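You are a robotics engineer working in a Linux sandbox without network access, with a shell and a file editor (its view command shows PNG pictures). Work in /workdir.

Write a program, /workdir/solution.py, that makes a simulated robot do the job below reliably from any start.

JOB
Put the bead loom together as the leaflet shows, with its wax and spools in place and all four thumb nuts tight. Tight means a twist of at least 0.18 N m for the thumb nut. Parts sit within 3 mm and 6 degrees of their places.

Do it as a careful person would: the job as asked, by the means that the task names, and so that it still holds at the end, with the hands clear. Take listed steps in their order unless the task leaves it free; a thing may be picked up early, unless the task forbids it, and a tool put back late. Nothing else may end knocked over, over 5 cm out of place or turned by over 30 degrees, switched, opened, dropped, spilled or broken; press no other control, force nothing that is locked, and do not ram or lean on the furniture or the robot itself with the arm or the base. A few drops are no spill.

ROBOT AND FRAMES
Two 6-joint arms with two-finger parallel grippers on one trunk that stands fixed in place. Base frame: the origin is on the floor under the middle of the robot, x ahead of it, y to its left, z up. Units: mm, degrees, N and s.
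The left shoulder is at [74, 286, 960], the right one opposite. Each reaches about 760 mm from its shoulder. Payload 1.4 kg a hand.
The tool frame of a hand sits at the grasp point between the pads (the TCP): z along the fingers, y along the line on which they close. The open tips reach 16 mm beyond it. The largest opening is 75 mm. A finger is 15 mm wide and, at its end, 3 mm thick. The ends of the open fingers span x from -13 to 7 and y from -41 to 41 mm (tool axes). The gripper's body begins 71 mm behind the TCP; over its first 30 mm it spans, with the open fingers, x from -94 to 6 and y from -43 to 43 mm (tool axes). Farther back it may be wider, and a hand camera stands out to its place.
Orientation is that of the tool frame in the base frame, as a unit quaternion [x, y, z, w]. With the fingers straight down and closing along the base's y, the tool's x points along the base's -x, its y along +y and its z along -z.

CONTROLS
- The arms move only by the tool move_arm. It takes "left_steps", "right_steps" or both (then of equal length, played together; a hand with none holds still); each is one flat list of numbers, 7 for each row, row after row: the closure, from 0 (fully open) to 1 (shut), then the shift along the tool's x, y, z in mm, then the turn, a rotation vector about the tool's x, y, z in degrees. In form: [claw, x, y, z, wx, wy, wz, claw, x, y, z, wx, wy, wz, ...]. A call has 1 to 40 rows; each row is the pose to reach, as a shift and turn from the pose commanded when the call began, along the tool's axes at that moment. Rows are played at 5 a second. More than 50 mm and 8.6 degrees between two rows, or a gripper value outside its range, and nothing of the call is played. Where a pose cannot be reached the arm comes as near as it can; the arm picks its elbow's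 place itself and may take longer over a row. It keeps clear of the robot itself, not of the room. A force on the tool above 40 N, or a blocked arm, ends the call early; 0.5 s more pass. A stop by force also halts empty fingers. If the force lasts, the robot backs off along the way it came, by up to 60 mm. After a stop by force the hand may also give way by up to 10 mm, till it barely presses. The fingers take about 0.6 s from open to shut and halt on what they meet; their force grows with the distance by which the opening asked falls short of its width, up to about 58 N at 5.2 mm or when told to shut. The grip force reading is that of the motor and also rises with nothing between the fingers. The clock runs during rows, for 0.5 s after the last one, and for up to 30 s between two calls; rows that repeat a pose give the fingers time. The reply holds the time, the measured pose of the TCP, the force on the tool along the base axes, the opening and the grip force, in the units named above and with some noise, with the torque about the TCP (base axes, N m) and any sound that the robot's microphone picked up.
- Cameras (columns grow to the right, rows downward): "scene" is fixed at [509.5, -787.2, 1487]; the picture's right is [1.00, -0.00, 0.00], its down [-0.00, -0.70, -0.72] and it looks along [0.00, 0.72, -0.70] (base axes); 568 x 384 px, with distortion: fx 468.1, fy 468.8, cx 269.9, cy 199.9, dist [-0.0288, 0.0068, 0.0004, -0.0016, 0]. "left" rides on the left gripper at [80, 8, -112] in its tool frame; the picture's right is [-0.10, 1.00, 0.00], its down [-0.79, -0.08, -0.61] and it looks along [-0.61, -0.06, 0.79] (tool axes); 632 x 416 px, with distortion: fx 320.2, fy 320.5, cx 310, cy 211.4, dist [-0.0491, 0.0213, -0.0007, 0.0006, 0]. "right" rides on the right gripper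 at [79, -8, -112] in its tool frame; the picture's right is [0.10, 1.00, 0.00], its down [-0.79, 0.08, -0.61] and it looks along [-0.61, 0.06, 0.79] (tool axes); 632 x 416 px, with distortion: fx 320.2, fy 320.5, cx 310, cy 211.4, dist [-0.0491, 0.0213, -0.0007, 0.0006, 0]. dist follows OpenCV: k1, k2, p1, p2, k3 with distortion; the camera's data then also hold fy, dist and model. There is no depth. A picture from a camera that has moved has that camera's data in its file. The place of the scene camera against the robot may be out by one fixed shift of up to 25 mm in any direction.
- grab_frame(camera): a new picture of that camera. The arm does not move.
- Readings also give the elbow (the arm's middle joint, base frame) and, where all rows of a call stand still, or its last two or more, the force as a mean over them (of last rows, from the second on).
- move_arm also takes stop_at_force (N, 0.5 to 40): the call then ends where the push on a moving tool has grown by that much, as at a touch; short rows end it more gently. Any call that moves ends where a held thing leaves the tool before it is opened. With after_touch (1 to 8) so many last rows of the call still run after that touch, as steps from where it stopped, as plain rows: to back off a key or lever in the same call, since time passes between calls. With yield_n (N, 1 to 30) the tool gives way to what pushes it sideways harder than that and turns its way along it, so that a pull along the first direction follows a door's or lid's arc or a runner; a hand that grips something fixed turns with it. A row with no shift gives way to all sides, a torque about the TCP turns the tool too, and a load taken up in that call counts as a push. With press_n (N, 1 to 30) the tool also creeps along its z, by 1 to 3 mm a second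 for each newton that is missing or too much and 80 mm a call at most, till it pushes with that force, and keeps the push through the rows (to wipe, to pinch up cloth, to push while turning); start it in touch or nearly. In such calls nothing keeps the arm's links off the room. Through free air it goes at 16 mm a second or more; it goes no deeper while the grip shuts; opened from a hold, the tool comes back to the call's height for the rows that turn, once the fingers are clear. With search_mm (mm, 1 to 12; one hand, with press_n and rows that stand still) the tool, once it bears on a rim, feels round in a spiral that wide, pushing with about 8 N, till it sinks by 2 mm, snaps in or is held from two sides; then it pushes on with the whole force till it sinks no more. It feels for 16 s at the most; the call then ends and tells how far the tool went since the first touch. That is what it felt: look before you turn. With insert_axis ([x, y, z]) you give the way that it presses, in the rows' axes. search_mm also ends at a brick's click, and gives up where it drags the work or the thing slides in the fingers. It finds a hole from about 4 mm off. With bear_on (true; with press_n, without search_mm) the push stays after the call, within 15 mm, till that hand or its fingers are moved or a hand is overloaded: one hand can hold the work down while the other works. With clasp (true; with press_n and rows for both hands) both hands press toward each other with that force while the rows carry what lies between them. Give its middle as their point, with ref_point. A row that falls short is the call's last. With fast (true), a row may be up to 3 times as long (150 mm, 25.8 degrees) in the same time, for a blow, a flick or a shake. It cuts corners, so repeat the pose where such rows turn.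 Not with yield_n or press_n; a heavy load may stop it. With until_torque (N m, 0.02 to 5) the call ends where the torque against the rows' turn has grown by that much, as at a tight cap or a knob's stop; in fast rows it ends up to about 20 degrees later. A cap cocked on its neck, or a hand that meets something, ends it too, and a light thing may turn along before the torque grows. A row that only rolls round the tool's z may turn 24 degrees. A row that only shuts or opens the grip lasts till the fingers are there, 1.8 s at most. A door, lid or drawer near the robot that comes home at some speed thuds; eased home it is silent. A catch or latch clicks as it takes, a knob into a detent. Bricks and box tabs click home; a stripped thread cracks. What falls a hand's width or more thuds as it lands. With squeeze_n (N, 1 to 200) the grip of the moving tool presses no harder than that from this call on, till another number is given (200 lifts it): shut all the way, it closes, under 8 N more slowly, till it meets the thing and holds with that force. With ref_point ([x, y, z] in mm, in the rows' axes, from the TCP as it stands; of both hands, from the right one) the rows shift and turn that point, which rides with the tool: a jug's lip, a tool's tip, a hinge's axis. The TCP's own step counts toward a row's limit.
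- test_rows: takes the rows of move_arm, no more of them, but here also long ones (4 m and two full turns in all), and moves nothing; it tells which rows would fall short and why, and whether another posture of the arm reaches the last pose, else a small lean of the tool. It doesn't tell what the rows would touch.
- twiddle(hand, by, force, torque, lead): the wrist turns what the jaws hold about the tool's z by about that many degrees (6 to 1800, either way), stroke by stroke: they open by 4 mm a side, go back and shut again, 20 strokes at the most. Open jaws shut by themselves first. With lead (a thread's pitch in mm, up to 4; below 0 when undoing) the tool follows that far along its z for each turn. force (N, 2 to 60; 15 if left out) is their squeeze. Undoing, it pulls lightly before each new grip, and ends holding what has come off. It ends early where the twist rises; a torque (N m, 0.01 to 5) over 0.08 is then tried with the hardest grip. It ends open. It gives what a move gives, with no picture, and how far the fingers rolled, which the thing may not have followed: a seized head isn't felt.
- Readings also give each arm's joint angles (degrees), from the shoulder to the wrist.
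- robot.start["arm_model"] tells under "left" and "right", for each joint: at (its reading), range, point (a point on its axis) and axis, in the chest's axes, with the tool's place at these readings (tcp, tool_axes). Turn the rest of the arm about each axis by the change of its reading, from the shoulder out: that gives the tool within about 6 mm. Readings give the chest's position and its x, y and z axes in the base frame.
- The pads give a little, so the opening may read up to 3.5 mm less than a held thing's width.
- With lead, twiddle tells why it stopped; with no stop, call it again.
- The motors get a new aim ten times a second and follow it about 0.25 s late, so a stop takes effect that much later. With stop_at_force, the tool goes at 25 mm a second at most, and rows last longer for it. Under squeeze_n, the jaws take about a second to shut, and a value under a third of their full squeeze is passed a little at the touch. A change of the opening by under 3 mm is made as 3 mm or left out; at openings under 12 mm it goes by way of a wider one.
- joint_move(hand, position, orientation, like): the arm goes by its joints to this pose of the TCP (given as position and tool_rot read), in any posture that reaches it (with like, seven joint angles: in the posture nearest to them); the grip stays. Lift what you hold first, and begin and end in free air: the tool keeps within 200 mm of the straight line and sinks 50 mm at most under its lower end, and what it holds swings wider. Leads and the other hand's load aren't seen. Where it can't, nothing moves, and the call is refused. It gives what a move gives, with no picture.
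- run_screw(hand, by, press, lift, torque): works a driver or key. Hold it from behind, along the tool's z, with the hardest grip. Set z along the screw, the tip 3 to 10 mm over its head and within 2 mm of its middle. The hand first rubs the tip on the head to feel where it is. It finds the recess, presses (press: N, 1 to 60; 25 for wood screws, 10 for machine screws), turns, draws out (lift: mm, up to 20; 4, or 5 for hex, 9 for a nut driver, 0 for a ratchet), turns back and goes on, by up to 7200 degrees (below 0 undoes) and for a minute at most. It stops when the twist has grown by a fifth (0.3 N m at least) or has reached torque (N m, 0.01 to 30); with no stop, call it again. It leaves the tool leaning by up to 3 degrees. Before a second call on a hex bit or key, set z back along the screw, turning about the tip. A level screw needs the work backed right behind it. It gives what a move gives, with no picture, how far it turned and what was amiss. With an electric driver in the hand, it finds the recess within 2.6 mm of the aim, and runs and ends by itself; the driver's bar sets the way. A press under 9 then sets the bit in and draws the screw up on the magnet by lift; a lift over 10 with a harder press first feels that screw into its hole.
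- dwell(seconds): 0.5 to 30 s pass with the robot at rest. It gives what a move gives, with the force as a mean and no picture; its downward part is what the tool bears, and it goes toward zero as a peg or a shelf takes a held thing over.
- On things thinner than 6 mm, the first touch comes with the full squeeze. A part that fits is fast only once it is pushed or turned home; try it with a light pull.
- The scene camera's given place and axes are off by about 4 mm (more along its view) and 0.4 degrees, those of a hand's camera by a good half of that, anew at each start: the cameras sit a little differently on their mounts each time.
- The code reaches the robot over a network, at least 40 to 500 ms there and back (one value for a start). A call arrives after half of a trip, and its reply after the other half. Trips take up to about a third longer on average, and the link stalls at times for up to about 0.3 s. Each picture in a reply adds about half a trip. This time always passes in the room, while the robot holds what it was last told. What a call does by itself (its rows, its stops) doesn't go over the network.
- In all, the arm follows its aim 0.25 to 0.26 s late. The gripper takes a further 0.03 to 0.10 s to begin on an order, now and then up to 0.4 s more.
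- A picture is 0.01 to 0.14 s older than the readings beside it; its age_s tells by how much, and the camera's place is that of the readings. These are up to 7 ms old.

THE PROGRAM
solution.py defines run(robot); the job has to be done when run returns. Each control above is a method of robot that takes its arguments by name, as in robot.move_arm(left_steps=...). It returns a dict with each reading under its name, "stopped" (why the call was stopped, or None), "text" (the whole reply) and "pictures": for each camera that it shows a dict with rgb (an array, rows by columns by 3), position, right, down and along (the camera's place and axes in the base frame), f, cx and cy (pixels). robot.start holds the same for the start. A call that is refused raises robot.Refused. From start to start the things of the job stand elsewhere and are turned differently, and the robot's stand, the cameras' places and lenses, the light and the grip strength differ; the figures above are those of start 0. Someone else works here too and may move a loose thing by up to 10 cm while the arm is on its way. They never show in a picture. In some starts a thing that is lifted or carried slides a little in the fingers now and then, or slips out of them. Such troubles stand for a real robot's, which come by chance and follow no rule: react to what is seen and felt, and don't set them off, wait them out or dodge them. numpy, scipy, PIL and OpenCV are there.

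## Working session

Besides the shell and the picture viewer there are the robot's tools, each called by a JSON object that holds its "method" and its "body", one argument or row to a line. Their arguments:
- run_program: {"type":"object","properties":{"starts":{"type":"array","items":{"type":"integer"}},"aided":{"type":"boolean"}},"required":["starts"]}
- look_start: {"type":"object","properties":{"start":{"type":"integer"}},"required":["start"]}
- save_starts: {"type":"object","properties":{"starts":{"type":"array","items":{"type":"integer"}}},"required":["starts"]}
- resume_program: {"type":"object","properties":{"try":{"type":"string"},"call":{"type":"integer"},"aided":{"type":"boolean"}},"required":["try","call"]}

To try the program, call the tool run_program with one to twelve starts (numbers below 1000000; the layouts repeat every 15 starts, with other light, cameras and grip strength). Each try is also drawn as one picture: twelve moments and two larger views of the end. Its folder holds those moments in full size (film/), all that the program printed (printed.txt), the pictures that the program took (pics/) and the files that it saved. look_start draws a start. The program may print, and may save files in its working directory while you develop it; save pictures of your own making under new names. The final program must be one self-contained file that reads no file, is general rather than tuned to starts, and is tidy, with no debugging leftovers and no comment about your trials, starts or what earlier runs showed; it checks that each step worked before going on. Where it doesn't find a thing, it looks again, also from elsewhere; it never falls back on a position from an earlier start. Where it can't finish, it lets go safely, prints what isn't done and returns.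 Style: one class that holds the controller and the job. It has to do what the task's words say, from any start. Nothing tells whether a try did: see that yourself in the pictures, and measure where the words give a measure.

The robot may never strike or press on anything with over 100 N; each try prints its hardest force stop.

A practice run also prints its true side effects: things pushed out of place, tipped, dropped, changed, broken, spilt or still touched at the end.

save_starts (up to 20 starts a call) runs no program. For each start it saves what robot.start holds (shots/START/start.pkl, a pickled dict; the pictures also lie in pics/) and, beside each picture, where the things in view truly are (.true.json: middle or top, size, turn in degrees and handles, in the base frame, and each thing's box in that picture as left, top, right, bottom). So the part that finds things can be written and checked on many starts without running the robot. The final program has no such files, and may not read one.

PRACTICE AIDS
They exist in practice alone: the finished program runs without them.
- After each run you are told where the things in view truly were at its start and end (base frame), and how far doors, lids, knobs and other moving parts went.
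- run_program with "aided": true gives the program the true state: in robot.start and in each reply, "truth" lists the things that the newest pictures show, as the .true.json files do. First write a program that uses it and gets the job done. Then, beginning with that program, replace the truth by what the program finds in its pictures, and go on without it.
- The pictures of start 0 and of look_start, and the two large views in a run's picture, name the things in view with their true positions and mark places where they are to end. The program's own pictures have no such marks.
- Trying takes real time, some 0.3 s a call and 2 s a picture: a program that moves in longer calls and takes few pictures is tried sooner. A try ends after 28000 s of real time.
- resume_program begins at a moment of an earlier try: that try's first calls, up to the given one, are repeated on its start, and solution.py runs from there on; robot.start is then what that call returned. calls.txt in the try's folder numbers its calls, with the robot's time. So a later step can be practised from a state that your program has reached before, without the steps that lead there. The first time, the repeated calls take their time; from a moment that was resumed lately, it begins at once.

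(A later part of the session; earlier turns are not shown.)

```bash
cd /workdir && cat src/50_planning.py
```

```text
# ------------------------------------------------------------------------------------- planning

CELL, MAP_CORNER, MAP_SHAPE = 2.0, np.array([-200.0, -1000.0]), (650, 1000)
MARGINS = (2.0, 4.0, 7.0, 14.0, 30.0)
RELAY_COST, STROKE_STEP, NUT_OPENING, EASY_ELBOW, RUN_UP = 9.0, 4.0, 38.0, 52.0, 110.0


def cells(points):
    index = np.round((points[..., :2] - MAP_CORNER) / CELL).astype(int)
    return np.clip(index[..., 0], 0, MAP_SHAPE[0] - 1), np.clip(index[..., 1], 0, MAP_SHAPE[1] - 1)


def open_floor(world):
    """Points on the floor between which no wall stands: round the table, the platform and where the hands began."""
    table = GROUND[cv2.erode(world.bare.astype(np.uint8), np.ones((3, 3), np.uint8), borderValue=0) > 0]
    points = np.vstack([table, PLATFORM_TOP, *(carry(read, hand_points(SHUT)) for read in world.first_read.values())])
    corners = points[cv2.convexHull(points[:, :2].astype(np.float32), returnPoints=False)]
    return (corners * [1, 1, 0] + ring(np.zeros(3), Z, 30, 8)[0]).reshape(-1, 3)


def relief(world, without=(), extra=()):
    """The height at each spot of walls, robot and the parts that stand still."""
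    hulls = [open_floor(world), PLATFORM_TOP, *extra]
    for part in world.parts:
        if not part.known or part.parent in HANDS or any(part is other for other in without):
            continue
        at = where(world, part)
        if part.kind == "leaflet":
            slope = np.tan(np.radians(LEAFLET_SLOPE))
            hulls += [carry(at, box_corners([-215, y, 0], [215, 200, min((y + 8) * slope, 270)]))
                      for y in range(-4, 150, 4)]
        else:
            hulls += hulls_at(part.model, at)
    heights = np.full(MAP_SHAPE, 3000, np.float32)
    for hull in sorted(hulls, key=lambda hull: hull[:, 2].max()):
        outline = np.round((hull[:, 1::-1] - MAP_CORNER[::-1]) / CELL * 8).astype(np.int32)
        cv2.fillConvexPoly(heights, cv2.convexHull(outline), float(hull[:, 2].max()), shift=3)
    return heights


def height_maps(world, without=(), extra=()):
    """How high a point has to stay over each spot to keep each of the margins."""
    heights = relief(world, without, extra)
    return np.array([np.maximum(widened(heights, int(margin / CELL)) + 0.7 * margin, TABLE + 1) for margin in MARGINS])


def hand_points(opening):
    """Points all over the fingers, the gripper's body, the wrist and the camera, in the tool frame."""
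    points = [skin([-94, -44, -101], [6, 44, -71], 9), skin([72, -20, -130], [94, 20, -106], 12),
              skin([-10, -6, -135], [72, 6, -120], 12)]
    points += [ring(np.array([-44.0, 0, z]), Z, 33 if z > -230 else 62, 16)[0] for z in range(-110, -270, -14)]
    for z in np.r_[16:-5:-4, -10:-72:-7]:
        back, thickness = (np.interp(-z, -FINGER[:, 0], FINGER[:, i]) for i in (1, 2))
        outline = skin([back, 0, -1], [FINGER_FRONT, thickness, 1], 7)
        outline = np.unique(outline * [1, 1, 0], axis=0) + [0, opening / 2, z]
        points += [outline, outline * [1, -1, 1]]
    return np.vstack(points)


HAND_OUTLINE = hand_points(45.0)[::3]


def part_points(model):
    return skin(model.corners.min(axis=0), model.corners.max(axis=0), 7)


def room(maps, poses, points):
    """For each pose, how many of the margins all the points keep."""
    kept = []
    for some in np.array_split(poses, 1 + len(poses) // 300):
        placed = carry(some, points)
        rows, columns = cells(placed)
        kept.append(sum((placed[..., 2] > layer[rows, columns]).all(axis=-1).astype(int) for layer in maps))
    return np.concatenate(kept)


def reading_for(world, hand, goals, rounds=4):
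    """What the arm has to read for its tool to be truly at the goals."""
    reads = goals
    for _ in range(rounds):
        reads = reads @ inverse(true_tool(world.arms[hand], world.mean[SLOTS[hand]], reads)) @ goals
    return reads


def body_gap(arm, reads):
    """The room to spare between the hand and the platform, and between its camera and the arm's column."""
    points, camera = carry(reads, HAND_OUTLINE), carry(reads, [87.0, 0.0, -118.0])
    column = np.array([[*arm.base[:2], PLATFORM[1, 2]], [*arm.base[:2], 1000.0]])
    return np.minimum(np.linalg.norm(points - np.clip(points, *PLATFORM), axis=-1).min(axis=-1) - 19,
                      np.linalg.norm(camera - np.clip(camera, *column), axis=-1) - 88)


def slack_at(world, hand, goals):
    """How far an arm keeps from its limits (degrees or mm) at true poses, both as it stands and as it reads."""
    arm, reads = world.arms[hand], reading_for(world, hand, goals, 2)
    return np.minimum(joints_for(arm, np.array([goals, reads]))[1].min(axis=0), body_gap(arm, reads))


def effort(world, hand, maps, tools, points, lift):
    """How hard it is to come down by lift to each tool pose.

    It is infinite if out of reach or in the way of things, and higher where something has gone wrong before.
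    """
    flat = tools.reshape(-1, 4, 4)
    joints, slack = joints_for(world.arms[hand], flat)
    costs, near = np.full(len(flat), np.inf), np.flatnonzero(slack > 2)
    if len(near):
        slack[near] = slack_at(world, hand, np.array([flat[near], shift(lift * Z) @ flat[near]])).min(axis=0)
        near = np.flatnonzero(slack > 2)
    if len(near):
        stretch = np.maximum(EASY_ELBOW - joints[near, 2], 0) / 14
        costs[near] = np.array([np.inf, 4, 1.2, 0.3, 0, 0])[room(maps, flat[near], points)] + 8 / slack[near] + stretch
    for mishap in [tool for owner, tool in world.mishaps if owner == hand]:
        alike = np.einsum("nij,ij->n", flat[:, :3, :3], mishap[:3, :3]) > 2.85
        costs += 1.5 * (alike & (apart(flat, mishap) < 25))
    return costs.reshape(tools.shape[:-2])


def hold_on(model):
    """Where a part is gripped: its width, its top, how deep the fingers go, and places along it with their costs."""
    if model.fall:
        length, width, bottom, top = SHAPES[model.kind].body
        body, height = carry(model.lie, box_corners([-length, -width, bottom], [length, width, top])), model.body[3]
        places = {0: 0} if length == width else {47: 0, -47: 0, 30: 4, -30: 4, 10: 8, -10: 8}
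        return np.ptp(body[:, 1]), height, height - max(body[:, 2].mean() - 6, 2.5), places
    return {"wax": (32.0, 20.0, 11.0, {0: 0}),
            "spool": (27.0, 39.3, 20.0, {0: 0}),
            "nut": (27.0, NUT_HEIGHT, 11.0, {0: 0}),
            "side": (18.3, SIDE_HEIGHT, 24.0, {0: 1, 22: 0, -22: 0.2, 45: 2, -45: 2}),
            "comb": (22.0, COMB_HEIGHT, 9.3, {0: 0, 14: 0.2, -14: 0.2, 28: 1, -28: 1, 44: 3, -44: 3}),
            "roller": (26.0, 13.0, 22.0, {0: 0, 10: 0.1, -10: 0.1, 20: 0.5, -20: 0.5, 30: 3, -30: 3})}[model.kind]


def grips_for(model):
    """The ways to hold a part: tool poses in its frame, the points between the pads, costs, and its width there."""
    width, top, usual, offsets = hold_on(model)
    leans, poses, pads, costs = (-34, -28, -20, -10, 0, 8, 14, 20, 26, 32, 38, 44, 50, 55), [], [], []
    flips, leans = ((0, 180), leans[:-1]) if model.fall else ([0], leans[2:])
    depths = (usual, usual - 5) if model.kind == "roller" else [usual]
    for flip, lean, offset, depth in product(flips, leans, offsets, depths):
        hole_in_sight = any(-62 < x - offset < np.interp(lean, (0, 14, 26), (42, 70, 150)) for x in (-STUD_X, STUD_X))
        pads.append([offset, 0, top - depth / 2])
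        poses.append(standing(offset, 0, flip, top - depth) @ fingertips(lean, min(depth / 2, 8)))
        costs.append((lean / 35) ** 2 + offsets[offset] + usual - depth)
        if model is SHAPES["side"] and not hole_in_sight:
            costs[-1] += 4
        if SHAPES[model.kind].round:
            costs[-1] += min(((min(model.fall, 90) - righting(model, poses[-1])) / 10) ** 2, 10)
    return Record(poses=np.array(poses), pads=np.array(pads), costs=np.array(costs), width=width)


def righting(model, tool):
    """By how many degrees the tool can turn a fallen round part up, before its camera or back meets the table."""
    lean = np.degrees(np.arctan2(tool[0, 2], -tool[2, 2]))
    return min((50 if tool[1, 1] > 0 else 34) - lean, model.fall) if model.fall and not model.spin else 0.0


def fingertips(lean, bite):
    """The leaning tool with its lowest point at height zero, and its pads over the origin that far from their tips."""
    tool = pointing(0, lean)
    sunk = carry(tool, [[FINGER_FRONT - 0.5, 0, 16], [-7, 0, 16]])[:, 2].min()
    return shift([-carry(tool, [-3, 0, 16 - bite])[0], 0, -sunk]) @ tool


def way_out(tool):
    """The direction in which the open fingers rise past what lies between them."""
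    return unit(Z - tool[:3, 1] * tool[2, 1])


def same_as(model):
    """The turns that leave a part looking the same."""
    if model.round:
        return turn(Z, np.arange(0, 360, 12.0))
    flips = turn(Z, [0.0] if model.fall and model.kind != "spool" else [0.0, 180.0])
    return (flips[:, None] @ turn(X, np.arange(-40, 41, 10.0))).reshape(-1, 4, 4) if model.kind == "roller" else flips


def approaches(model, width):
    """The ways to meet a part, as (turn, opening, cost): squarely, or askew so that the fingers set it straight."""
    ways = [(np.eye(4), width + 18, 0.0), (np.eye(4), width + 11, 6.0)]
    for sign in (-1, 1):
        if model is SHAPES["side"]:
            ways += [(turn(X, sign * angle), width + 18 + angle / 2, (angle / 11) ** 2) for angle in (8, 16, 23, 30)]
        if model.kind == "comb":
            ways += [(turn(Z, sign * angle), min(width + 18 + 0.8 * angle, FULL_OPENING), angle / 8)
                     for angle in (15, 30, 42, 52)]
    return ways


def taking(world, hand, model, at, maps, maps_without):
    """For each grip on a part at this pose: the least cost to take it so, the tool's pose in its frame, the opening."""
    grips, alike = grips_for(model), same_as(model)[:, None]
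    costs, tools, openings = [], [], []
    for askew, opening, cost in approaches(model, grips.width):
        swung = alike @ shift(grips.pads) @ askew @ shift(-grips.pads)
        efforts = effort(world, hand, maps, at @ swung @ grips.poses, hand_points(opening), 25) + cost
        efforts += 4 * alike[..., 2, 1] ** 2
        if askew[1, 1] < 1:
            free = room(maps_without, (shift(6 * Z) @ at @ swung).reshape(-1, 4, 4), part_points(model))
            efforts += np.array([8, 3, 1, 0, 0, 0])[free.reshape(efforts.shape)]
        costs += list(efforts)
        tools += list(swung @ grips.poses)
        openings += [opening] * len(alike)
    best, each = np.argmin(costs, axis=0), np.arange(len(grips.poses))
    return Record(costs=np.array(costs)[best, each] + grips.costs, tools=np.array(tools)[best, each],
                  openings=np.array(openings)[best])


def putting(world, hand, model, at, maps, lift):
    """For each grip: the least cost to set a part down at this pose, and the tool's pose in that frame."""
    grips = grips_for(model)
    tools = same_as(model)[:, None] @ grips.poses
    efforts = effort(world, hand, maps, at @ tools, hand_points(grips.width + 7), lift) + 4 * tools[..., 2, 1] ** 2
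    return Record(costs=efforts.min(axis=0), tools=tools[efforts.argmin(axis=0), np.arange(len(grips.poses))])


def strokes_for(world, maps, seat):
    """The hand and the longest clockwise run of tool poses, relative to a nut on this seat, with which to turn it."""
    angles, best = -np.arange(0, 720, STROKE_STEP), Record(worth=0, hand=None, tools=[])
    for hand in HANDS:
        for lean in (0, 10, 20, 28, 36, 44):
            tools = turn(Z, angles) @ shift((NUT_HEIGHT - 7.5) * Z) @ fingertips(lean, 8.5)
            fine = effort(world, hand, maps, seat @ tools, hand_points(NUT_OPENING), 8) < 6.1
            fine &= joints_for(world.arms[hand], seat @ tools)[0][:, 2] > EASY_ELBOW
            for first in np.flatnonzero(fine[1:] & ~fine[:-1]) + 1:
                stroke = tools[first:first + np.argmin(np.append(fine[first:], False))]
                if len(stroke) * (1 - lean / 100) > best.worth:
                    best = Record(worth=len(stroke) * (1 - lean / 100), hand=hand, tools=stroke)
    return best


def seats(kind):
    """Where parts of this kind belong, in the bed's frame."""
    both, sides_top = (-1, 1), BED_TOP + SIDE_HEIGHT
    return {"wax": [standing(0, 0, 0, BED_TOP)], "spool": [standing(i * PEG_X, 0, 0, BED_TOP) for i in both],
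            "side": [standing(0, j * STUD_Y, 0, BED_TOP) for j in both],
            "roller": [standing(i * NOTCH_X, 0, 90, BED_TOP + NOTCH_FLOOR + AXLE_RADIUS) for i in both],
            "comb": [standing(i * STUD_X, 0, 90, sides_top) for i in both],
            "nut": [standing(i * STUD_X, j * STUD_Y, 0, sides_top + COMB_HEIGHT + NUT_TRAVEL)
                    for i in both for j in both]}[kind]


REST_SLOTS = [shift([0, side * REST_AXLE_X, REST_AXLE_HEIGHT]) for side in (-1, 1)]
# How far above its seat a part first meets what guides it there.
ENTRY = dict(wax=RING_TOP - BED_TOP, spool=PEG_TOP - BED_TOP, side=STUD_TOP - BED_TOP,
             roller=SIDE_HEIGHT - NOTCH_FLOOR + 8, comb=STUD_TOP - BED_TOP - SIDE_HEIGHT,
             nut=STUD_TOP - BED_TOP - SIDE_HEIGHT - COMB_HEIGHT - NUT_TRAVEL)


def vacant(world, kind, parent, places):
    """Those places on a parent at which no part of this kind sits."""
    taken = [part.base for part in world.fitted + world.parts if part.kind == kind and part.parent is parent]
    return [place for place in places if all(apart(place, other) > 10 for other in taken)]


def free_seats(world, kind):
    return vacant(world, kind, world.bed, seats(kind))


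def free_spots(world, model, maps, count):
    """Some level poses on the table where it has been seen bare, and where nothing stands near such a part."""
    draws = np.random.default_rng(0)
    x, y, yaw = draws.uniform([230, -480, 0], [560, 480, 180], (1500, 3)).T
    spots = shift(np.c_[x, y, np.full(len(x), TABLE)]) @ turn(Z, yaw)
    index = np.round((carry(spots, model.around[0])[..., :2] - GROUND[0, 0, :2]) / 10).astype(int)
    inner = cv2.erode(world.bare.astype(np.uint8), np.ones((5, 5), np.uint8), borderValue=0) > 0
    spots = spots[inner[np.maximum(index[..., 0], 0), index[..., 1]].all(axis=1)]
    points = carry(shift(3 * Z) @ grounded(model.resting, part_points(model)), part_points(model))
    return spots[np.argsort(-room(maps, spots, points), kind="stable")[:count]] if len(spots) else spots


def cheapest_move(part, takes, puts, parent, place):
    """The best hand and grip, given the costs of both hands at both ends."""
    costs = np.array([takes[hand].costs + puts[hand].costs for hand in HANDS])
    side, grip = np.unravel_index(np.argmin(costs), costs.shape)
    take, put, grips = takes[HANDS[side]], puts[HANDS[side]], grips_for(part.model)
    return Record(cost=costs[side, grip], urgency=put.costs[grip], hand=HANDS[side], part=part, parent=parent,
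                  place=place, take=take.tools[grip], opening=take.openings[grip], grip=grips.poses[grip],
                  put=put.tools[grip], width=grips.width, takes=takes, puts=puts)


def relays(world, move, maps):
    """The moves that set a part on a free spot, from where another grip or the other hand can take it on."""
    model = move.part.model
    for spot in free_spots(world, model, maps, 40) @ model.resting:
        downs = {hand: putting(world, hand, model, spot, maps, 25) for hand in HANDS}
        relay = cheapest_move(move.part, move.takes, downs, None, spot)
        relay.cost += 4 + min((downs[hand].costs + grips_for(model).costs + move.puts[hand].costs).min()
                              for hand in HANDS)
        yield relay


def hooks(half, top, flat):
    """Poses of the shut fingers that draw a part along, and what each costs.

    They stand just outside its face that lies this far along x: low down or, if it is just higher than the bed,
    near its top. As a last resort they stroke a flat part from above.
    """
    points, ways = hand_points(SHUT), []
    for yaw, skew, lean, roll in product((0, 90, 180, 270), (-20, 0, 20), (0, 20, 32, 44, 52, 58), (-90, 0, 90)):
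        tool, cost = pointing(yaw + skew, lean, roll), (lean / 50) ** 2 + abs(skew) / 15
        tips = carry(tool, points[points[:, 2] > -20])
        for level in (4.5, top - 6) if BED_TOP + 7 < top < 35 else (4.5,):
            rise = level - tips[:, 2].min()
            low = tips[tips[:, 2] + rise < top + 3]
            ways.append((shift([half + 6 - low[:, 0].min(), -low[:, 1].mean(), rise]) @ tool, cost + (level > 5)))
        if flat:
            ways.append((shift((top - 6) * Z - tips[tips[:, 2] < tips[:, 2].min() + 1].mean(axis=0)) @ tool, cost + 30))
    return map(np.array, zip(*ways))


def drags(world, move, maps, at, depth=2):
    """The moves that shift a part along the table with the fingertips, so that it can be taken afterwards."""
    model, foot = move.part.model, inverse(move.part.model.resting)
    (length, width, _), top = model.corners.max(axis=0), hold_on(model)[1] + model.resting[2, 3]
    points, core = (carry(foot, skin([inset - length, inset - width, inset], [length - inset, width - inset, top], 7))
                    for inset in (3, min(width, 9)))
    for face, half in ((0, length), (90, width), (180, length), (270, width)):
        tools, strain = hooks(half, top, model.kind in ("side", "comb") and top < 35)
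        tools = foot @ turn(Z, face) @ tools
        for distance in (55, 85, 115):
            way = at @ shift(np.linspace(0, -distance, 6)[:, None] * turn(Z, face)[:3, 0])
            if not room(maps, way, core).all():
                continue
            crowding = np.array([20, 9, 6, 3, 1, 0])[room(maps, way, points)].max()
            costs = np.array([effort(world, hand, maps, way[:, None] @ tools, hand_points(SHUT), 20).max(axis=0)
                              for hand in HANDS])
            side, best = np.unravel_index(np.argmin(costs + strain), costs.shape)
            cost, place = 1 + costs[side, best] + strain[best] + crowding, way[-1]
            if np.isfinite(cost):
                takes = {hand: taking(world, hand, model, place, maps, maps) for hand in HANDS}
                onward = [cheapest_move(move.part, takes, move.puts, None, None)]
                if onward[0].cost > RELAY_COST and depth > 1:
                    onward += drags(world, move, maps, place, depth - 1)
                yield Record(cost=cost + min(option.cost for option in onward), hand=HANDS[side], part=move.part,
                             parent=None, place=place, take=tools[best], opening=SHUT, grip=None)


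def plan_move(world, kind):
    """The next move for a loose part of this kind, a dropped one first.

    It goes to a seat or, if no grip serves at both ends, to a better spot.
    """
    loose = [part for part in world.parts if part.kind == kind and part.known and part.parent is not world.bed]
    stray, free, moves = [part for part in loose if part.dropped][:1], free_seats(world, kind), []
    maps, clear, bed = height_maps(world), height_maps(world, stray), where(world, world.bed)
    puts = [{hand: putting(world, hand, SHAPES[kind], bed @ seat, clear, ENTRY[kind] + 8) for hand in HANDS}
            for seat in free]
    for part in stray or loose:
        without = height_maps(world, [part])
        takes = {hand: taking(world, hand, part.model, where(world, part), maps, without) for hand in HANDS}
        moves.append([cheapest_move(part, takes, put, world.bed, seat) for put, seat in zip(puts, free)])
    shares = [[row[seat] for row, seat in zip(moves, order)] for order in permutations(range(len(free)), len(moves))]
    share = min(shares, key=lambda share: sum(min(move.cost, 3 * RELAY_COST) for move in share))
    for move in sorted(share, key=lambda move: move.cost - 2 * min(move.urgency, RELAY_COST)):
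        if move.cost > RELAY_COST:
            without = height_maps(world, [move.part])
            options = [move, *relays(world, move, without)]
            if kind == "comb" or stray:
                options += drags(world, move, without, where(world, move.part))
            move = min(options, key=lambda option: option.cost)
        if np.isfinite(move.cost):
            break
    return move


def plan_clearing(world):
    """A move that gets a nut or comb bar away from where the finished loom would wall it in, if there is any such."""
    bed, now = where(world, world.bed), height_maps(world)
    loom = [hull for kind in ENTRY for seat in seats(kind) for hull in hulls_at(SHAPES[kind], bed @ seat)]
    loose = [part for part in world.parts if part.kind in ENTRY and part.known]
    later = height_maps(world, loose, loom)
    for part in loose:
        at = where(world, part)
        if part.kind in ("comb", "nut") and not part.model.fall and apart(at, bed) < 300:
            takes, walled = ({hand: taking(world, hand, part.model, at, maps, later) for hand in HANDS}
                             for maps in (now, later))
            if min(walled[hand].costs.min() for hand in HANDS) > 5 + min(takes[hand].costs.min() for hand in HANDS):
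                puts = {hand: putting(world, hand, part.model, bed @ seats(part.kind)[0], now, 25) for hand in HANDS}
                moves = relays(world, Record(part=part, takes=takes, puts=puts), height_maps(world, [part], loom))
                return min((move for move in moves if np.isfinite(move.cost)), key=lambda move: move.cost, default=None)
    return None


def plan_pick(world, part):
    """The move that picks up a fallen part; with no room for that, it is dragged or, if round, gripped anyhow."""
    def pick(model):
        takes = {hand: taking(world, hand, model, at @ turn(Z, part.model.spin - model.spin), maps, without)
                 for hand in HANDS}
        puts = {hand: changed(take, costs=np.zeros_like(take.costs)) for hand, take in takes.items()}
        return cheapest_move(changed(part, model=model), takes, puts, None, None)

    maps, without, at = height_maps(world), height_maps(world, [part]), where(world, part)
    moves = [pick(part.model)]
    if np.isinf(moves[0].cost):
        moves += drags(world, moves[0], without, at)
        moves += [pick(tipped(SHAPES[part.kind], part.model.fall, spin))
                  for spin in range(15, 180, 15) if SHAPES[part.kind].round]
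    move = min(moves, key=lambda move: move.cost)
    if move.part.model is not part.model:
        set_part(world, part, None, at @ turn(Z, part.model.spin - move.part.model.spin), on_table(3.0, 3.0))
        part.model = move.part.model
    return changed(move, part=part)


def plan_set_down(world, hand, part):
    """The move that sets a held part on a free spot; a fallen round one is turned up as far as the hand can."""
    model, maps, tool = part.model, height_maps(world), seen_from(world, part, hand)
    width, resting, yaws = grips_for(model).width, model.resting, [0.0, 180.0]
    if SHAPES[part.kind].round:
        resting, yaws = turn(Y, -righting(model, tool)), np.arange(0, 360, 20.0)
    resting = grounded(resting, np.vstack([model.corners, carry(tool, hand_points(width + 9)) - 1.5 * resting[2, :3]]))
    places = (free_spots(world, model, maps, 720 // len(yaws))[:, None] @ turn(Z, yaws) @ resting).reshape(-1, 4, 4)
    costs = effort(world, hand, maps, places @ tool, hand_points(width + 9), 25)
    costs += np.array([np.inf, 9, 6, 3, 1, 0])[room(maps, shift(3 * Z) @ places, model.corners)]
    costs += apart(places, where(world, part)) / 1000
    moves = [Record(cost=cost, hand=hand, part=part, parent=None, place=place, put=tool, width=width)
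             for cost, place in zip(costs, places)]
    return min(moves, key=lambda move: move.cost, default=Record(cost=np.inf))


def plan_pass(world, giver, part):
    """The move with which the other hand takes a fallen part by its top; the giver holds it at the move's place."""
    taker, model, maps, draws = other_hand(giver), SHAPES[part.kind], height_maps(world), np.random.default_rng(0)
    held, grips = seen_from(world, part, giver), grips_for(model)
    tools = (part.model.lie @ same_as(model)[:, None] @ grips.poses).reshape(-1, 4, 4)
    gaps = KDTree(carry(held, hand_points(world.opening[giver]))).query(carry(tools, HAND_OUTLINE))[0].min(axis=1)
    strain = np.resize(grips.costs, len(tools)) + np.where(gaps > 22, np.maximum(50 - gaps, 0) / 4, np.inf)
    chosen = np.argsort(strain)[:16]
    turns = Rotation.random(12000, random_state=0).as_matrix()
    places = pose(turns, draws.uniform([300, -150, 880], [520, 150, 1100], (len(turns), 3)))
    slack = np.minimum(joints_for(world.arms[giver], places @ held)[1],
                       joints_for(world.arms[taker], places[:, None] @ tools[chosen])[1].max(axis=1))
    places = places[np.argsort(-slack)[:150]]
    takes = places[:, None] @ tools[chosen]
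    loaded = np.vstack([hand_points(FULL_OPENING), carry(inverse(held), part_points(part.model))])
    costs = sum(effort(world, taker, maps, takes @ shift(-back * Z), HAND_OUTLINE, 0)
                + effort(world, giver, maps, places @ held @ shift(-back / 2 * Z), loaded, 0)[:, None]
                for back in (0, RUN_UP))
    costs += strain[chosen] + 1 + takes[..., 2, 2]
    place, tool = np.unravel_index(np.argmin(costs), costs.shape)
    return Record(cost=costs[place, tool], hand=taker, part=part, place=places[place], take=tools[chosen[tool]],
                  grip=grips.poses[chosen[tool] % len(grips.poses)], opening=grips.width + 24)


def alike_tools(model, in_hand):
    """The tool's poses in a place's frame that set a held part there."""
    alike = same_as(model)
    if model.round:
        alike = turn(Z, np.arange(0, 360, 2.0))
    elif model.kind == "roller":
        alike = (turn(Z, [0.0, 180.0])[:, None] @ turn(X, np.arange(-90, 90, 2.0))).reshape(-1, 4, 4)
    return alike @ inverse(in_hand)


def departure(model, at, place):
    """How far a part is from a place: sideways, upwards and in degrees."""
    placed, axis = inverse(place) @ at, 2 if model.round else 0
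    angle = np.degrees(np.arccos(min(abs(placed[axis, axis]), 1.0)))
    return apart(at, place), (at - place)[2, 3], angle if model.kind == "roller" else max(angle, tilt(placed))


def sits(world, part, seat):
    """Tells whether a part is home on this seat. The wax looks higher than it is if its sharp edge is up."""
    sideways, upwards, angle = departure(part.model, where(world, part), where(world, world.bed) @ seat)
    return not part.model.fall and sideways < 6 and -8 < upwards < (5 if part.kind == "wax" else 3) and angle < 6


def joint_path(arm, corners, step, turn_step):
    """Tool poses along straight lines in joint space, no farther apart than the steps."""
    path = []
    for first, last in zip(corners, corners[1:]):
        fine = forward(arm, np.linspace(first, last, 9))[0]
        ways = untwist(inverse(fine[:-1]) @ fine[1:])
        count = 8 * max(np.linalg.norm(ways[:, :3], axis=1).max() / step,
                        np.linalg.norm(ways[:, 3:], axis=1).max() / turn_step)
        path.append(forward(arm, np.linspace(first, last, 2 + int(count))[1:])[0])
    return np.concatenate(path)


def route(world, hand, maps, points, start, goal):
    """The corners (joint angles) of a short and clear way between two poses as the arm reads them, or None."""
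    arm, errors, draws = world.arms[hand], world.mean[SLOTS[hand]], np.random.default_rng(0)
    first, last = joints_for(arm, np.array([start, goal]))[0]
    ups = [np.array([0, -raised, 0, 0, 0, 0]) for raised in (0.0, 8.0, 18.0, 32.0)]
    ways = [[first, first + up, last + down, last] for up in ups for down in ups]
    for _ in range(40):
        tuck = draws.normal([0, -20, 15, 0, 0, 0], [4, 12, 20, 15, 10, 10])
        ways.append([first, first + ups[1], first + tuck, last + tuck, last + ups[1], last])
    best, lowest = None, np.inf
    for number, corners in enumerate(ways):
        corners = [corner for corner, before in zip(corners, [None] + corners)
                   if before is None or np.abs(corner - before).max() > 1e-6]
        if len(corners) < 2:
            return [first, last]
        if number >= len(ups) ** 2 and lowest < 60:
            break
        inner = np.array(corners[1:-1]).reshape(-1, 6)
        inner = np.vstack([inner, true_joints(arm, errors, inner)]) if len(inner) else inner
        if ((inner < arm.limits[:, 0] + 1) | (inner > arm.limits[:, 1] - 1)).any():
            continue
        path = joint_path(arm, corners, 12.0, 4.0)
        if len(path) * 0.15 < lowest:
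            tools = true_tool(arm, errors, path)
            rising = np.cumprod(np.diff(path[:, 2, 3], prepend=start[2, 3]) > 5) * (np.arange(len(path)) < 3)
            kept = np.maximum(room(maps, tools, points), rising)
            cost = len(path) * 0.15 + np.array([np.inf, 40, 12, 4, 1, 0])[kept].sum()
            cost += 4 * np.maximum(10 - body_gap(arm, path), 0).sum()
            if cost < lowest:
                best, lowest = corners, cost
    return best
```

```bash
cd /workdir && cat src/30_matching.py src/55_dropped.py; cat dev/trace.py; cat dev/full.py dev/build.sh dev/ed.py
```

```text
def colour_logs(view):
    """For each pixel: how warm, how green and how bright it is, as logarithms."""
    logs = np.log(view.image + 8)
    return logs[..., 0] - logs[..., 2], logs[..., 1] - (logs[..., 0] + logs[..., 2]) / 2, logs.mean(axis=2)


def rays_to_height(view, camera, pixels, height):
    """Where the rays through the pixels meet a level plane."""
    matrix = np.array([[view.focal[0], 0, view.centre[0]], [0, view.focal[1], view.centre[1]], [0, 0, 1]])
    flat = cv2.undistortPoints(np.asarray(pixels, float).reshape(-1, 1, 2), matrix, view.distortion).reshape(-1, 2)
    rays = np.c_[flat, np.ones(len(flat))] @ camera[:3, :3].T
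    return camera[:3, 3] + rays * ((height - camera[2, 3]) / np.minimum(rays[:, 2], -1e-3))[:, None]


def table_tint(view, camera):
    """The colour of the table top, which is the coolest large surface in front of the robot."""
    ground = np.array([[x, y, TABLE] for x in range(200, 700, 8) for y in range(-400, 400, 8)])
    pixels = project(view, carry(inverse(camera), ground))
    columns, rows = np.round(pixels[in_sight(view, pixels)]).astype(int).T
    colours = np.stack(colour_logs(view), axis=-1)[rows, columns]
    colours = colours[colours[:, 2] > np.median(colours[:, 2]) - 0.6]
    return np.median(colours[np.abs(colours[:, 0] - np.percentile(colours[:, 0], 15)) < 0.07], axis=0)


def sort_colours(view, tint):
    """Gives the view a map (0 to 1) for each colour that matters, judged against the table's."""
    def ramp(values, zero, one):
        return np.clip((values - zero) / (one - zero), 0, 1).astype(np.float32)

    warm, green, bright = (logs - usual for logs, usual in zip(colour_logs(view), tint))
    hue, coloured = green / np.maximum(warm, 0.3), ramp(warm, 0.38, 0.52)
    glare, dimmest = ramp(view.image[..., 0], 238, 250), view.image.min(axis=2)
    white = np.maximum(ramp(np.log(dimmest + 8) - tint[2], 0.1, 0.22) * ramp(warm, 0.08, 0.14), ramp(dimmest, 232, 244))
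    plain = ramp(np.abs(warm + 0.03), 0.22, 0.14) * ramp(np.abs(green), 0.07, 0.04)
    view.colours = dict(
        table=plain * ramp(bright, -1.3, -1.0) * (1 - glare),
        red=coloured * ramp(hue, -0.1, -0.2), brown=coloured * ramp(hue, -0.22, -0.14) * ramp(hue, 0.04, 0.015),
        pale=np.maximum(coloured * ramp(hue, 0.24, 0.18), glare * ramp(warm, 0.25, 0.35)) * ramp(hue, 0.01, 0.04),
        yellow=coloured * ramp(hue, 0.1, 0.16), white=white * ramp(green, 0.08, 0.04))
    blank = cv2.morphologyEx((view.colours["white"] > 0.5).astype(np.uint8), cv2.MORPH_CLOSE, np.ones((5, 5), np.uint8))
    view.colours["print"] = np.zeros_like(white)
    for outline in cv2.findContours(blank, cv2.RETR_EXTERNAL, cv2.CHAIN_APPROX_SIMPLE)[0]:
        cv2.fillConvexPoly(view.colours["print"], cv2.convexHull(outline), 1.0)


def own_colour(view, model):
    return np.minimum(sum(view.colours[name] for name in model.colours.split()), 1.0)


def colour_fit(view, model, placed):
    """For poses in the camera's frame: the shares of the part that are in sight and show its colour,
    and the shares round it that are in sight, show another colour and show the table."""
    def look_up(points, *maps):
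        seen, rows, columns = sightings(view, carry(placed, points))
        return np.stack([seen] + [seen * values[rows, columns] for values in maps])

    own, table = own_colour(view, model), view.colours["table"]
    inside = look_up(model.inside, own, table).mean(axis=-1)
    around = np.maximum(*(look_up(points, 1 - own, table) for points in model.around)).mean(axis=-1)
    score = 1.3 * inside[1] - 0.3 * inside[0] - 0.7 * inside[2] + 1.5 * around[1] + 0.5 * around[2] - around[0]
    return Record(score=score / 2, seen=np.minimum(inside[0], around[0]), own=inside[1] / (inside[0] + 1e-6),
                  bare=inside[2] / (inside[0] + 1e-6), other=around[1] / (around[0] + 1e-6),
                  table=around[2] / (around[0] + 1e-6))


def coarse_search(placed, spread, score):
    """The change of a pose, within its spread (6 x 6), that scores best; the score also takes the round (0 to 5)."""
    draws = np.random.default_rng(0)
    values, vectors = np.linalg.eigh(spread)
    scale = vectors * np.sqrt(np.maximum(values, 0))
    middle, scatter = np.zeros(6), 1.5 * np.eye(6)
    for number, count in enumerate((1200, 400, 300, 300, 300, 200)):
        samples = middle + draws.standard_normal((count, 6)) @ scatter.T
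        scores = score(placed @ twist(samples @ scale.T), number) - 0.004 * (samples ** 2).sum(axis=1)
        best = samples[np.argsort(-scores)[:16]]
        middle = best[:6].mean(axis=0)
        scatter = np.linalg.cholesky(np.cov(best.T) + 0.15 * scatter @ scatter.T)
    return scale @ middle


def edge_fit(view, poses, points, normals, reach):
    """For poses in the camera's frame, how well edge points with these normals lie on the picture's edges."""
    layers = np.round(np.arctan2(normals[:, 1], normals[:, 0]) * 6 / np.pi).astype(int) % 6
    seen, rows, columns = sightings(view, carry(poses, points))
    return np.where(seen, edge_maps(view, reach)[layers, rows, columns], 0.3).mean(axis=-1)


def edge_search(view, placed, points, normals, spread):
    """The change of a pose that lays its edge points best on the picture's edges."""
    reaches = (20 if spread[0, 0] > 16 else 12, 12, 5, 5, 2, 2)
    return coarse_search(placed, spread, lambda poses, number: edge_fit(view, poses, points, normals, reaches[number]))


def lengthwise_search(view, placed, points, normals, done, doubt):
    """The shift along a long part at which its ends and holes fit best; so much of the doubt is used up already."""
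    shares = np.linspace(-3, 3, 61)
    shifts = shares * doubt - done
    scores = edge_fit(view, placed @ shift(shifts[:, None] * X), points, normals, 2) - 0.004 * shares ** 2
    return shifts[np.argmax(scores)]


def pixel_change(view, placed, points):
    """How the points' pixels (n x 2) follow a change of the pose (n x 2 x 6)."""
    pixels = project(view, carry(placed @ twist(0.01 * np.eye(7, 6, -1)), points))
    return np.moveaxis(pixels[1:] - pixels[0], 0, -1) / 0.01


def match(view, model, placed, spread, others, search=None):
    """Fits a model to the picture, starting from a pose in the camera's frame and its spread (6 x 6).

    Others are the solids that may hide it: (model, pose, whether it goes along with a correction).
    Where the spread is wide, a search by "colours" or by "edges" comes first.
    Returns the pose, the share of edges found, and the curvature and slope of the fit.
    """
    shown = visible_edges(view, model, placed, [], 12.0)[0]
    change = pixel_change(view, placed, shown if len(shown) else model.corners)
    doubt, offset = np.sqrt(np.einsum("nai,ij,naj->", change, spread, change) / (2 * len(change))), np.zeros(6)
    if doubt > 4 and search == "colours":
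        offset, doubt = coarse_search(placed, spread, lambda poses, _: colour_fit(view, model, poses).score), 3.0
    elif doubt > 3 and search == "edges":
        points, _, normals = visible_edges(view, model, placed, [(model, placed)], 5.0)
        if len(points):
            offset, doubt = edge_search(view, placed, points, normals, spread), 2.5
    stiffness = np.linalg.inv(spread)
    for number, blur in enumerate(np.geomspace(np.clip(doubt, 1.5, 5.0), 1.0, 3)):
        guess = placed @ twist(offset)
        solids = [(other, guess @ inverse(placed) @ at if along else at) for other, at, along in others]
        points, pixels, normals = visible_edges(view, model, guess, [(model, guess)] + solids)
        if len(points) < 10:
            return None
        rates = np.einsum("na,nai->ni", normals, pixel_change(view, guess, points))
        coarseness = np.maximum(1.0, 0.35 * view.focal[0] / carry(guess, points)[:, 2])
        steps, strengths = find_steps(view, pixels, normals, np.ceil(2.5 * max(blur, coarseness.max())))
        worth, step = 1.2 / np.sqrt(len(points)) / (0.5 * coarseness) ** 2, np.zeros(6)
        for share in np.geomspace(1, 0.6, 5):
            width = share * np.maximum(blur, coarseness)[:, None]
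            weights = strengths * np.exp(-0.5 * ((steps - (rates @ step)[:, None]) / width) ** 2)
            weights /= weights.sum(axis=1, keepdims=True) + 0.15
            curvature = rates.T @ (rates * (worth * weights.sum(axis=1))[:, None])
            slope = rates.T @ (worth * (weights * steps).sum(axis=1))
            step = np.linalg.solve(curvature + stiffness, slope - stiffness @ offset)
        offset = untwist(twist(offset) @ twist(step))
        if number == 0 and search == "colours" and model.body[0] > 3 * model.body[1]:
            guess = placed @ twist(offset)
            offset[0] += lengthwise_search(view, guess, points, normals, offset[0], np.sqrt(spread[0, 0]))
    return Record(pose=placed @ twist(offset), support=weights.sum(axis=1).mean(), count=len(points),
                  curvature=curvature, slope=slope - curvature @ step)


def likely_places(view, camera, model, taken):
    """Poses on the table where the picture's colours, outside the taken pixels, suggest such a part."""
    _, width, _, top = model.body
    middle = carry(model.resting, model.inside.mean(axis=0))
    rows, columns = 2 * np.array(np.nonzero(((own_colour(view, model) > 0.6) & ~taken & ~view.blocked)[::2, ::2]))
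    if not len(rows):
        return []
    places = rays_to_height(view, camera, np.c_[columns, rows], TABLE + middle[2])
    bare = cv2.erode(view.colours["table"], np.ones((3, 3))) > 0.8
    to_table = cv2.distanceTransform((~bare).astype(np.uint8), cv2.DIST_L2, 3)[rows, columns]
    to_table *= np.linalg.norm(places - camera[:3, 3], axis=1) / view.focal[0]
    places = places[(places[:, 0] > 60) & (np.linalg.norm(places[:, :2], axis=1) < 1100) & (to_table < 2 * width + top)]
    places = places[np.unique(np.round(places[:, :2] / (2.5 + width / 6)), axis=0, return_index=True)[1]]
    if not len(places):
        return []
    yaws = np.zeros(1) if model.round else np.arange(-180, 0, 5.0 if model.kind == "side" else 10.0)
    places = places[::1 + len(places) * len(yaws) // 60000]
    poses = (shift(places)[:, None] @ turn(Z, yaws) @ shift(-middle)).reshape(-1, 4, 4)
    scores = np.concatenate([colour_fit(view, model, inverse(camera) @ some @ model.resting).score
                             for some in np.array_split(poses, 1 + len(poses) // 4000)])
    found = []
    while len(found) < 7 and scores.max() > 0.3:
        found.append(poses[np.argmax(scores)])
        offsets = carry(inverse(found[-1]), carry(poses, middle)) - middle
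        scores[(np.abs(offsets[:, :2]) < np.array(model.body[:2]) + 10).all(axis=1)] = 0
    return [place @ model.resting for place in found]


# -------------------------------------------------------------------------------- dropped parts

# How far a part may be from a guess: on its seat, and lying on other things.
SEATED, PROPPED = np.array([1.0, 1.0, 0.7, 0.3, 0.5, 0.5]), np.array([3.0, 3.0, 6.0, 8.0, 4.0, 6.0])


def without_known_edges(world, view):
    """The view with the leaflet's drawings and the edges of all known parts masked out."""
    mask = cv2.morphologyEx(view.colours["print"], cv2.MORPH_OPEN, np.ones((61, 61)))
    solids = [(part.model, to_camera(world, view) @ where(world, part)) for part in world.parts if part.known]
    for model, at in solids:
        columns, rows = np.round(visible_edges(view, model, at, solids, 1.5)[1]).astype(int).T
        mask[rows, columns] = 1
    return changed(view, edges={}, blocked=view.blocked | (widened(mask, 2) > 0))


def resting_poses(world, view, model):
    """Heading by heading, how a part would lie on the table or on other things, near pixels of its colour."""
    camera, heights = camera_pose(world, view.camera), np.maximum(relief(world), TABLE)
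    steps, layers = np.arange(-400, 400, 3.5), shift(np.outer(TABLE + np.arange(10, 90, 12), Z))
    spots = np.stack(np.meshgrid(camera[0, 3] + steps, camera[1, 3] + steps, 0), axis=-1).reshape(-1, 3)
    seen, rows, columns = sightings(view, carry(inverse(camera) @ layers, spots))
    coloured = (seen & (own_colour(view, model)[rows, columns] > 0.5)).any(axis=0)
    spots = spots[coloured & (heights[cells(spots)] < TABLE + 95)]
    length = model.corners[:, 0].max()
    keel, slopes = np.linspace(9 - length, length - 9, 18), np.linspace(-0.6, 0.6, 25 if length > 30 else 3)
    for yaw in [0.0] if model.round else np.arange(0, 360 if len(same_as(model)) == 1 else 180, min(450 / length, 18)):
        ground = heights[cells(spots[:, None] + keel[:, None] * turn(Z, yaw)[:3, 0])]
        levels = np.stack([(ground - slope * keel).max(axis=1) + 2 * abs(slope) for slope in slopes])
        pitch = -np.degrees(np.arctan(slopes[levels.argmin(axis=0)]))
        yield shift(spots + levels.min(axis=0)[:, None] * Z) @ turn(Z, yaw) @ turn(Y, pitch) @ model.resting


def telling_poses(world, view, novel, model):
    """The few resting poses at which the colours fit and the part accounts best for the novel edges."""
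    back, poses, scores, found = to_camera(world, view), np.zeros((0, 4, 4)), np.zeros(0), []
    for batch in resting_poses(world, view, model):
        colours = colour_fit(view, model, back @ batch)
        batch = batch[(colours.own > 0.5) & (colours.seen > 0.5) & (colours.bare < 0.3)]
        tiles = np.round(batch[:, :2, 3] / 90) @ [1, 100]
        for some in (batch[tiles == tile] for tile in np.unique(tiles)):
            sample = back @ some[len(some) // 2]
            points, _, normals = visible_edges(view, model, sample, [(model, sample)], 3 + model.body[0] / 20)
            if len(points) > 15:
                poses = np.vstack([poses, some])
                scores = np.append(scores, edge_fit(novel, back @ some, points, normals, 3))
    while len(found) < 3 and scores.max(initial=0) > 0.35:
        found.append(poses[np.argmax(scores)])
        scores[np.linalg.norm((poses - found[-1])[:, :3] @ [20, 0, 0, 1], axis=1) < 15] = 0
    return found


def guesses(world, view, novel, kind):
    """Where a dropped part may be, as (model, parent, place, leeway): on a seat, stuck above it, or lying about."""
    for seat in free_seats(world, kind):
        yield SHAPES[kind], world.bed, seat, SEATED
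        yield SHAPES[kind], None, shift(8 * Z) @ where(world, world.bed) @ seat, PROPPED
    for model in [SHAPES[kind], *FALLEN.get(kind, [])]:
        for place in telling_poses(world, view, novel, model):
            level = SHAPES[kind].round or (place @ inverse(model.resting))[2, 3] < TABLE + 1
            yield model, None, place, on_table(3.0, 6.0) if level else PROPPED


def coil_doubt(view, upright):
    """How badly (0 to 1) the picture agrees with a comb bar: it shows a steel coil from above, wood from below."""
    def wood(y, z):
        seen, rows, columns = sightings(view, carry(upright, np.linspace([-24, y, z], [24, y, z], 12)))
        return np.where(seen, view.colours["brown"][rows, columns], z == 0).mean()

    facing = unit(inverse(upright)[:3, 3])[2]
    if facing > -0.2:
        return wood(0, COMB_HEIGHT + 2.3)
    return 1 - min(wood(y, 0) for y in (-3, 0, 3)) if facing < -0.7 else 0.0


def find_dropped(world, view, kind):
    """The guess that a hand's view bears out best, if any; it is sure if the part shows well and nearly whole."""
    camera, novel, finds = camera_pose(world, view.camera), without_known_edges(world, view), []
    others = [(part.model, inverse(camera) @ where(world, part), False) for part in world.parts if part.known]
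    for model, parent, place, leeway in guesses(world, view, novel, kind):
        placed, rates = linearised(in_view(world, view, parent, place), world.mean)
        fit = match(novel, model, placed, rates @ world.cov @ rates.T + np.diag(leeway ** 2), others, "edges")
        if fit:
            colours = colour_fit(view, model, fit.pose)
            whole = len(visible_edges(unmasked(view), model, fit.pose, [(model, fit.pose)])[0])
            if fit.support > 0.45 and fit.count > 0.45 * whole and colours.own > 0.6 and colours.bare < 0.15:
                doubt = coil_doubt(view, fit.pose @ model.lie) if kind == "comb" else 0.0
                finds.append(Record(model=model, parent=parent, place=place, leeway=leeway, fit=fit,
                                    middle=camera @ fit.pose @ shift(np.mean(model.body[2:]) * Z),
                                    quality=fit.support + colours.score - 0.4 * doubt + 0.05 * (parent is world.bed),
                                    sure=fit.support > 0.5 and colours.seen > 0.8 and doubt < 0.6))
    return max(finds, key=lambda find: find.quality, default=None)


def adopt(world, view, part, find):
    """Believes that a dropped part is where it has been found."""
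    part.model = find.model
    set_part(world, part, find.parent, find.place, find.leeway * [2, 2, 1, 1, 1, 0.02 if part.model.round else 2])
    absorb(world, in_view(world, view, part), find.fit)
    hand_over(world, part, None)
    for seat in free_seats(world, part.kind):
        if sits(world, part, seat):
            fit_in(world, part, seat)


import functools, os
SHOW=dict(take=0,bring=0,release=0,lower=1,tighten=0,recover=0,set_aside=0,search=None,survey=0,glance=None)
def _sup(b): return ' '.join(f'{p.kind[:3]}{p.fit.support*100:.0f}{"" if p.seen else "!"}' for p in b.world.parts if p.fit and p.known)
def _truth(b,part):
    P=where(b.world,part)[:3,3]; T=b.robot.things(part.kind)
    return min(T,key=lambda t:np.linalg.norm(np.array(t[0][:2])-P[:2])) if T else None
def _n(b): return len(b.robot.log)-1+getattr(b,'n0',0)
def _rel(b,m):
    if m.place is None or not hasattr(m,"parent"): return ""
    T=inverse(where(b.world,m.parent)@m.place)@where(b.world,m.part); k=m.part.kind
    return f'{T[:3,3].round(1)} a{b.departure(m)[2]:.1f}'
_last={}
def TRACE(*a):
    if a[0]=='load': _last['load']=a[1:]
    elif a[0]=='align' and a[2]>max(a[1]+.08,.42): print('        align %.2f -> %.2f'%a[1:3],a[3].round(1),a[4])
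_find=find_dropped
def find_dropped(world,view,kind):
    t=time.time(); f=_find(world,view,kind)
    print('      find',kind,'%.0fs'%(time.time()-t),f and (f.model.fall,'SEAT'*bool(f.parent),f.middle.round().tolist(),'tilt %.0f'%tilt(camera_pose(world,view.camera)@f.fit.pose),'d %.0f s %.2f q %.2f'%(np.linalg.norm(f.fit.pose[:3,3]),f.fit.support,f.quality),bool(f.sure)))
    return f
class Traced(LoomBuilder):
    skip_turning=False; stop_after=None
    def say(s,*a): print(f'[{_n(s)} {s.robot.clock:.0f}s]',*a,flush=True)
    def checkpoint(s,name):
        pickle.dump({k:v for k,v in vars(s).items() if k not in('robot','reply')}|{'n0':_n(s)},open(f'ck_{_n(s)}.pkl','wb')); s.say('CHECKPOINT',name)
    patience=None
    def persist(s,action,patience): return super().persist(action,patience if s.patience is None else s.patience)
    def search(s,kind,found):
        if found(): return
        s.say('SEARCH',kind,s.robot.things(kind))
        try: super().search(kind,found)
        finally: s.say('  searched',[(p.model.fall,where(s.world,p)[:3,3].round().tolist(),round(float(heading(where(s.world,p)))),p.fit and round(p.fit.support,2)) for p in s.world.parts if p.kind==kind and p.known],s.robot.things(kind))
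    def set_aside(s,hand):
        s.say('SET ASIDE',hand); super().set_aside(hand)
    def pass_on(s,giver):
        s.passing=s.held(giver); m=plan_pass(s.world,giver,s.passing); s.say('PASS ON cost %.1f'%m.cost,m.place[:3,3].round(),(m.place@m.take)[:3,2].round(1),'grip',m.grip[:3,3].round(),'lean %.0f'%tilt(m.grip))
        try: super().pass_on(giver)
        finally: s.say('  passed',_truth(s,s.passing)); s.passing=None
    def survey(s):
        if hasattr(s,'n0'): return
        super().survey(); s.say('SURVEY',[(p.kind,*where(s.world,p)[:2,3].round().astype(int).tolist()) for p in s.world.parts if p.known],'unknown',[p.kind for p in s.world.parts if not p.known])
    def advance(s,kind):
        if s.stop_after and STEPS.index(kind)>STEPS.index(s.stop_after): return False
        if free_seats(s.world,kind) or kind=='nut': s.checkpoint(kind)
        return super().advance(kind)
    def look(s,camera,kinds=(),picture=None):
        if picture is not None and hasattr(s,'n0'): return
        v=super().look(camera,kinds,picture)
        if not hasattr(s.robot,'beliefs'): s.robot.beliefs={}
        s.robot.beliefs[len(s.robot.log)-1]=(camera,camera_pose(s.world,camera),[((p.kind,p.model.fall) if p.model.fall else p.kind,where(s.world,p),p.seen,p.fit.support if p.fit else None) for p in s.world.parts if p.known])
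        p=getattr(s,'passing',None)
        if p: s.say('    pass look',camera,p.seen,p.fit and (round(p.fit.support,2),p.fit.count),untwist(where(s.world,p)@getattr(p.model,'lie',np.eye(4))).round(1),_truth(s,p))
        return v
    def take(s,m):
        y=m.take[:3,1]
        s.say(f'TAKE {m.part.kind}{m.part.model.fall or ""} {m.hand} cost {m.cost:.1f} lean {tilt(m.grip):.0f} grip {m.grip[:3,3].round()} askew {"" if m.part.model.round else np.degrees(np.arcsin(y[[0,2]])).round()} at {where(s.world,m.part)[:3,3].round()} -> {"seat" if m.parent else "SPOT"} {"" if m.place is None else m.place[:2,3].round()} true',_truth(s,m.part))
        super().take(m); s.say('  taken, width',s.world.opening[m.hand],_truth(s,m.part))
    def drag(s,m):
        s.say(f'DRAG {m.hand} cost {m.cost:.1f} lean {tilt(m.take):.0f} at {where(s.world,m.part)[:3,3].round()} -> {m.place[:2,3].round()} joints',joints_for(s.world.arms[m.hand],where(s.world,m.part)@m.take)[0].round(),'true',_truth(s,m.part))
        super().drag(m); s.say('  dragged to',where(s.world,m.part)[:3,3].round(),heading(where(s.world,m.part)).round(),_truth(s,m.part))
    def reach(s,hand,goal,*a):
        n=_n(s); super().reach(hand,goal,*a)
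        s.say('  reached in',_n(s)-n,_sup(s),'err',(where(s.world,hand)[:3,3]-goal[:3,3]).round(1),'elbow %.0f'%joints_for(s.world.arms[hand],s.world.read[hand])[0][2])
    def watch_load(s,m):
        super().watch_load(m); p=m.part
        s.say('    load',f'{p.fit.support:.2f}/{p.fit.count}' if p.fit else None,'' if p.seen else 'UNSEEN','in hand',untwist(m.grip@p.base@twist(s.world.mean[p.slot])).round(1) if hasattr(m,'grip') else '','rel',_rel(s,m),'bed',f'{s.world.bed.fit.support:.2f}' if s.world.bed.fit else None,_truth(s,p))
    def settle(s,hand,goal):
        n=_n(s); super().settle(hand,goal)
        if _n(s)-n>1: s.say('      settled in',_n(s)-n,'F',s.reply[hand+'_contact_force'])
    def slide(s,hand,goal,step=12.0,shake=0.0):
        super().slide(hand,goal,step,shake)
        m=getattr(s,'lowering',None)
        if m: s.say('      down shake',shake,_rel(s,m),'F',s.reply[hand+'_contact_force'],_truth(s,m.part))
    def lower(s,m,e):
        s.lowering=m
        try: r=super().lower(m,e)
        finally: s.lowering=None
        if not r: s.say('  LOWER FAILED')
        return r
    def release(s,m):
        try: super().release(m)
        finally: s.say('  released',_sup(s),_truth(s,m.part),'bed',s.robot.things('bed'))
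    def tighten(s,nut):
        s.say('TIGHTEN',_truth(s,nut)); s.turning=nut; y0=_truth(s,nut)
        try:
            super().tighten(nut)
            if s.skipped:
                w=s.world; nut.base=nut.base@shift(5*Z); w.bed.model=SHAPES['bed']
                for p in w.fitted: w.bed.model=joined(w.bed.model,p.model,p.base)
        finally:
            s.turning=0; s.look('scene'); y1=_truth(s,nut)
            s.say('  tightened',nut.turned,y1,'PAST SEAT',wrap(y0[1]-y1[1]) if y0 else None,'bed',s.robot.things('bed'))
    def stroke(s,hand,nut,tools,squeeze,last):
        nut.strokes=getattr(nut,'strokes',0)+1
        s.skipped=s.skip_turning and (len(tools)>52 or hasattr(s,"drops"))
        if s.skipped and nut.strokes>1: nut.turned=2300; return True
        return super().stroke(hand,nut,tools,squeeze,last)
    def play(s,hand,aims,openings=None,**o):
        r=super().play(hand,aims,openings,**o)
        if getattr(s,'turning',0) and s.openings[hand]==0 and 'squeeze_n' not in o: s.say(f'    stroke {hand} rows {len(aims)} {"run" if o else "LAST"} free {r} T',s.reply[hand+'_wrist_torque'],'F',s.reply[hand+'_contact_force'],'w',s.world.opening[hand],'z %.1f'%where(s.world,s.turning)[2,3],s.turning.turned,_truth(s,s.turning),s.robot.things('bed'))
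        return r
def start_traced(robot,checkpoint=None,**flags):
    if checkpoint:
        b=Traced.__new__(Traced); vars(b).update(pickle.load(open(checkpoint,'rb'))); b.robot=robot; b.reply=robot.start; print('RESUMED',b.n0)
        w=b.world; robot.start=dict(robot.start,pictures=dict.fromkeys(['scene',*HANDS],1))
        if not hasattr(w,'first_read'): w.first_read=dict(w.read); w.bare=np.pad(w.bare,((0,20),(20,20)))
        if not hasattr(w,'mishaps'): w.mishaps=[]
        if not hasattr(w,'fitted'):
            w.fitted=[]
            for p in w.parts: p.turned=0.0
        if not hasattr(b,'errand'): b.errand=(None,None)
        for p in w.parts+w.fitted:
            f=getattr(p.model,'fall',0); p.model=[m for m in FALLEN[p.kind] if m.fall==f][0] if f else SHAPES[p.kind]
            if not hasattr(p,'dropped'): p.dropped=bool(p.misses and not p.known)
        w.parts+=w.fitted; w.fitted=[]
        for p in list(w.parts):
            if p.parent is w.bed: fit_in(w,p,p.base)
    else: b=Traced(robot)
    vars(b).update(flags); return b
def main(robot): start_traced(robot).build()
#!/bin/bash
# build.sh probe.py : sources + spy + probe -> solution.py
cd /workdir; cat src/*.py dev/wrap.py "$@" > solution.py; python3 -m py_compile solution.py && python3 dev/smoke.py | tail -4
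def sub(f,a,b):
    f='/workdir/'+f; s=open(f).read(); assert s.count(a)==1,(f,a,s.count(a)); open(f,'w').write(s.replace(a,b))
def between(f,a,b,new):
    f='/workdir/'+f; s=open(f).read(); i=s.index(a); j=s.index(b,i+1); open(f,'w').write(s[:i]+new+s[j:])
G,S,M,F,P,O,T='src/10_geometry.py','src/20_shapes.py','src/30_matching.py','src/40_filter.py','src/50_planning.py','src/60_motion.py','dev/trace.py'
```

```bash
cd /workdir && grep -n "" runs/053_start75/trace.txt | awk -F: '$1>0' | grep -n "" >/dev/null; awk '{print}' runs/053_start75/trace.txt | grep -E "^ ?(59[5-9]|6[0-7][0-9]) " | cut -c1-220 | head -70
```

```text
(no output)
```

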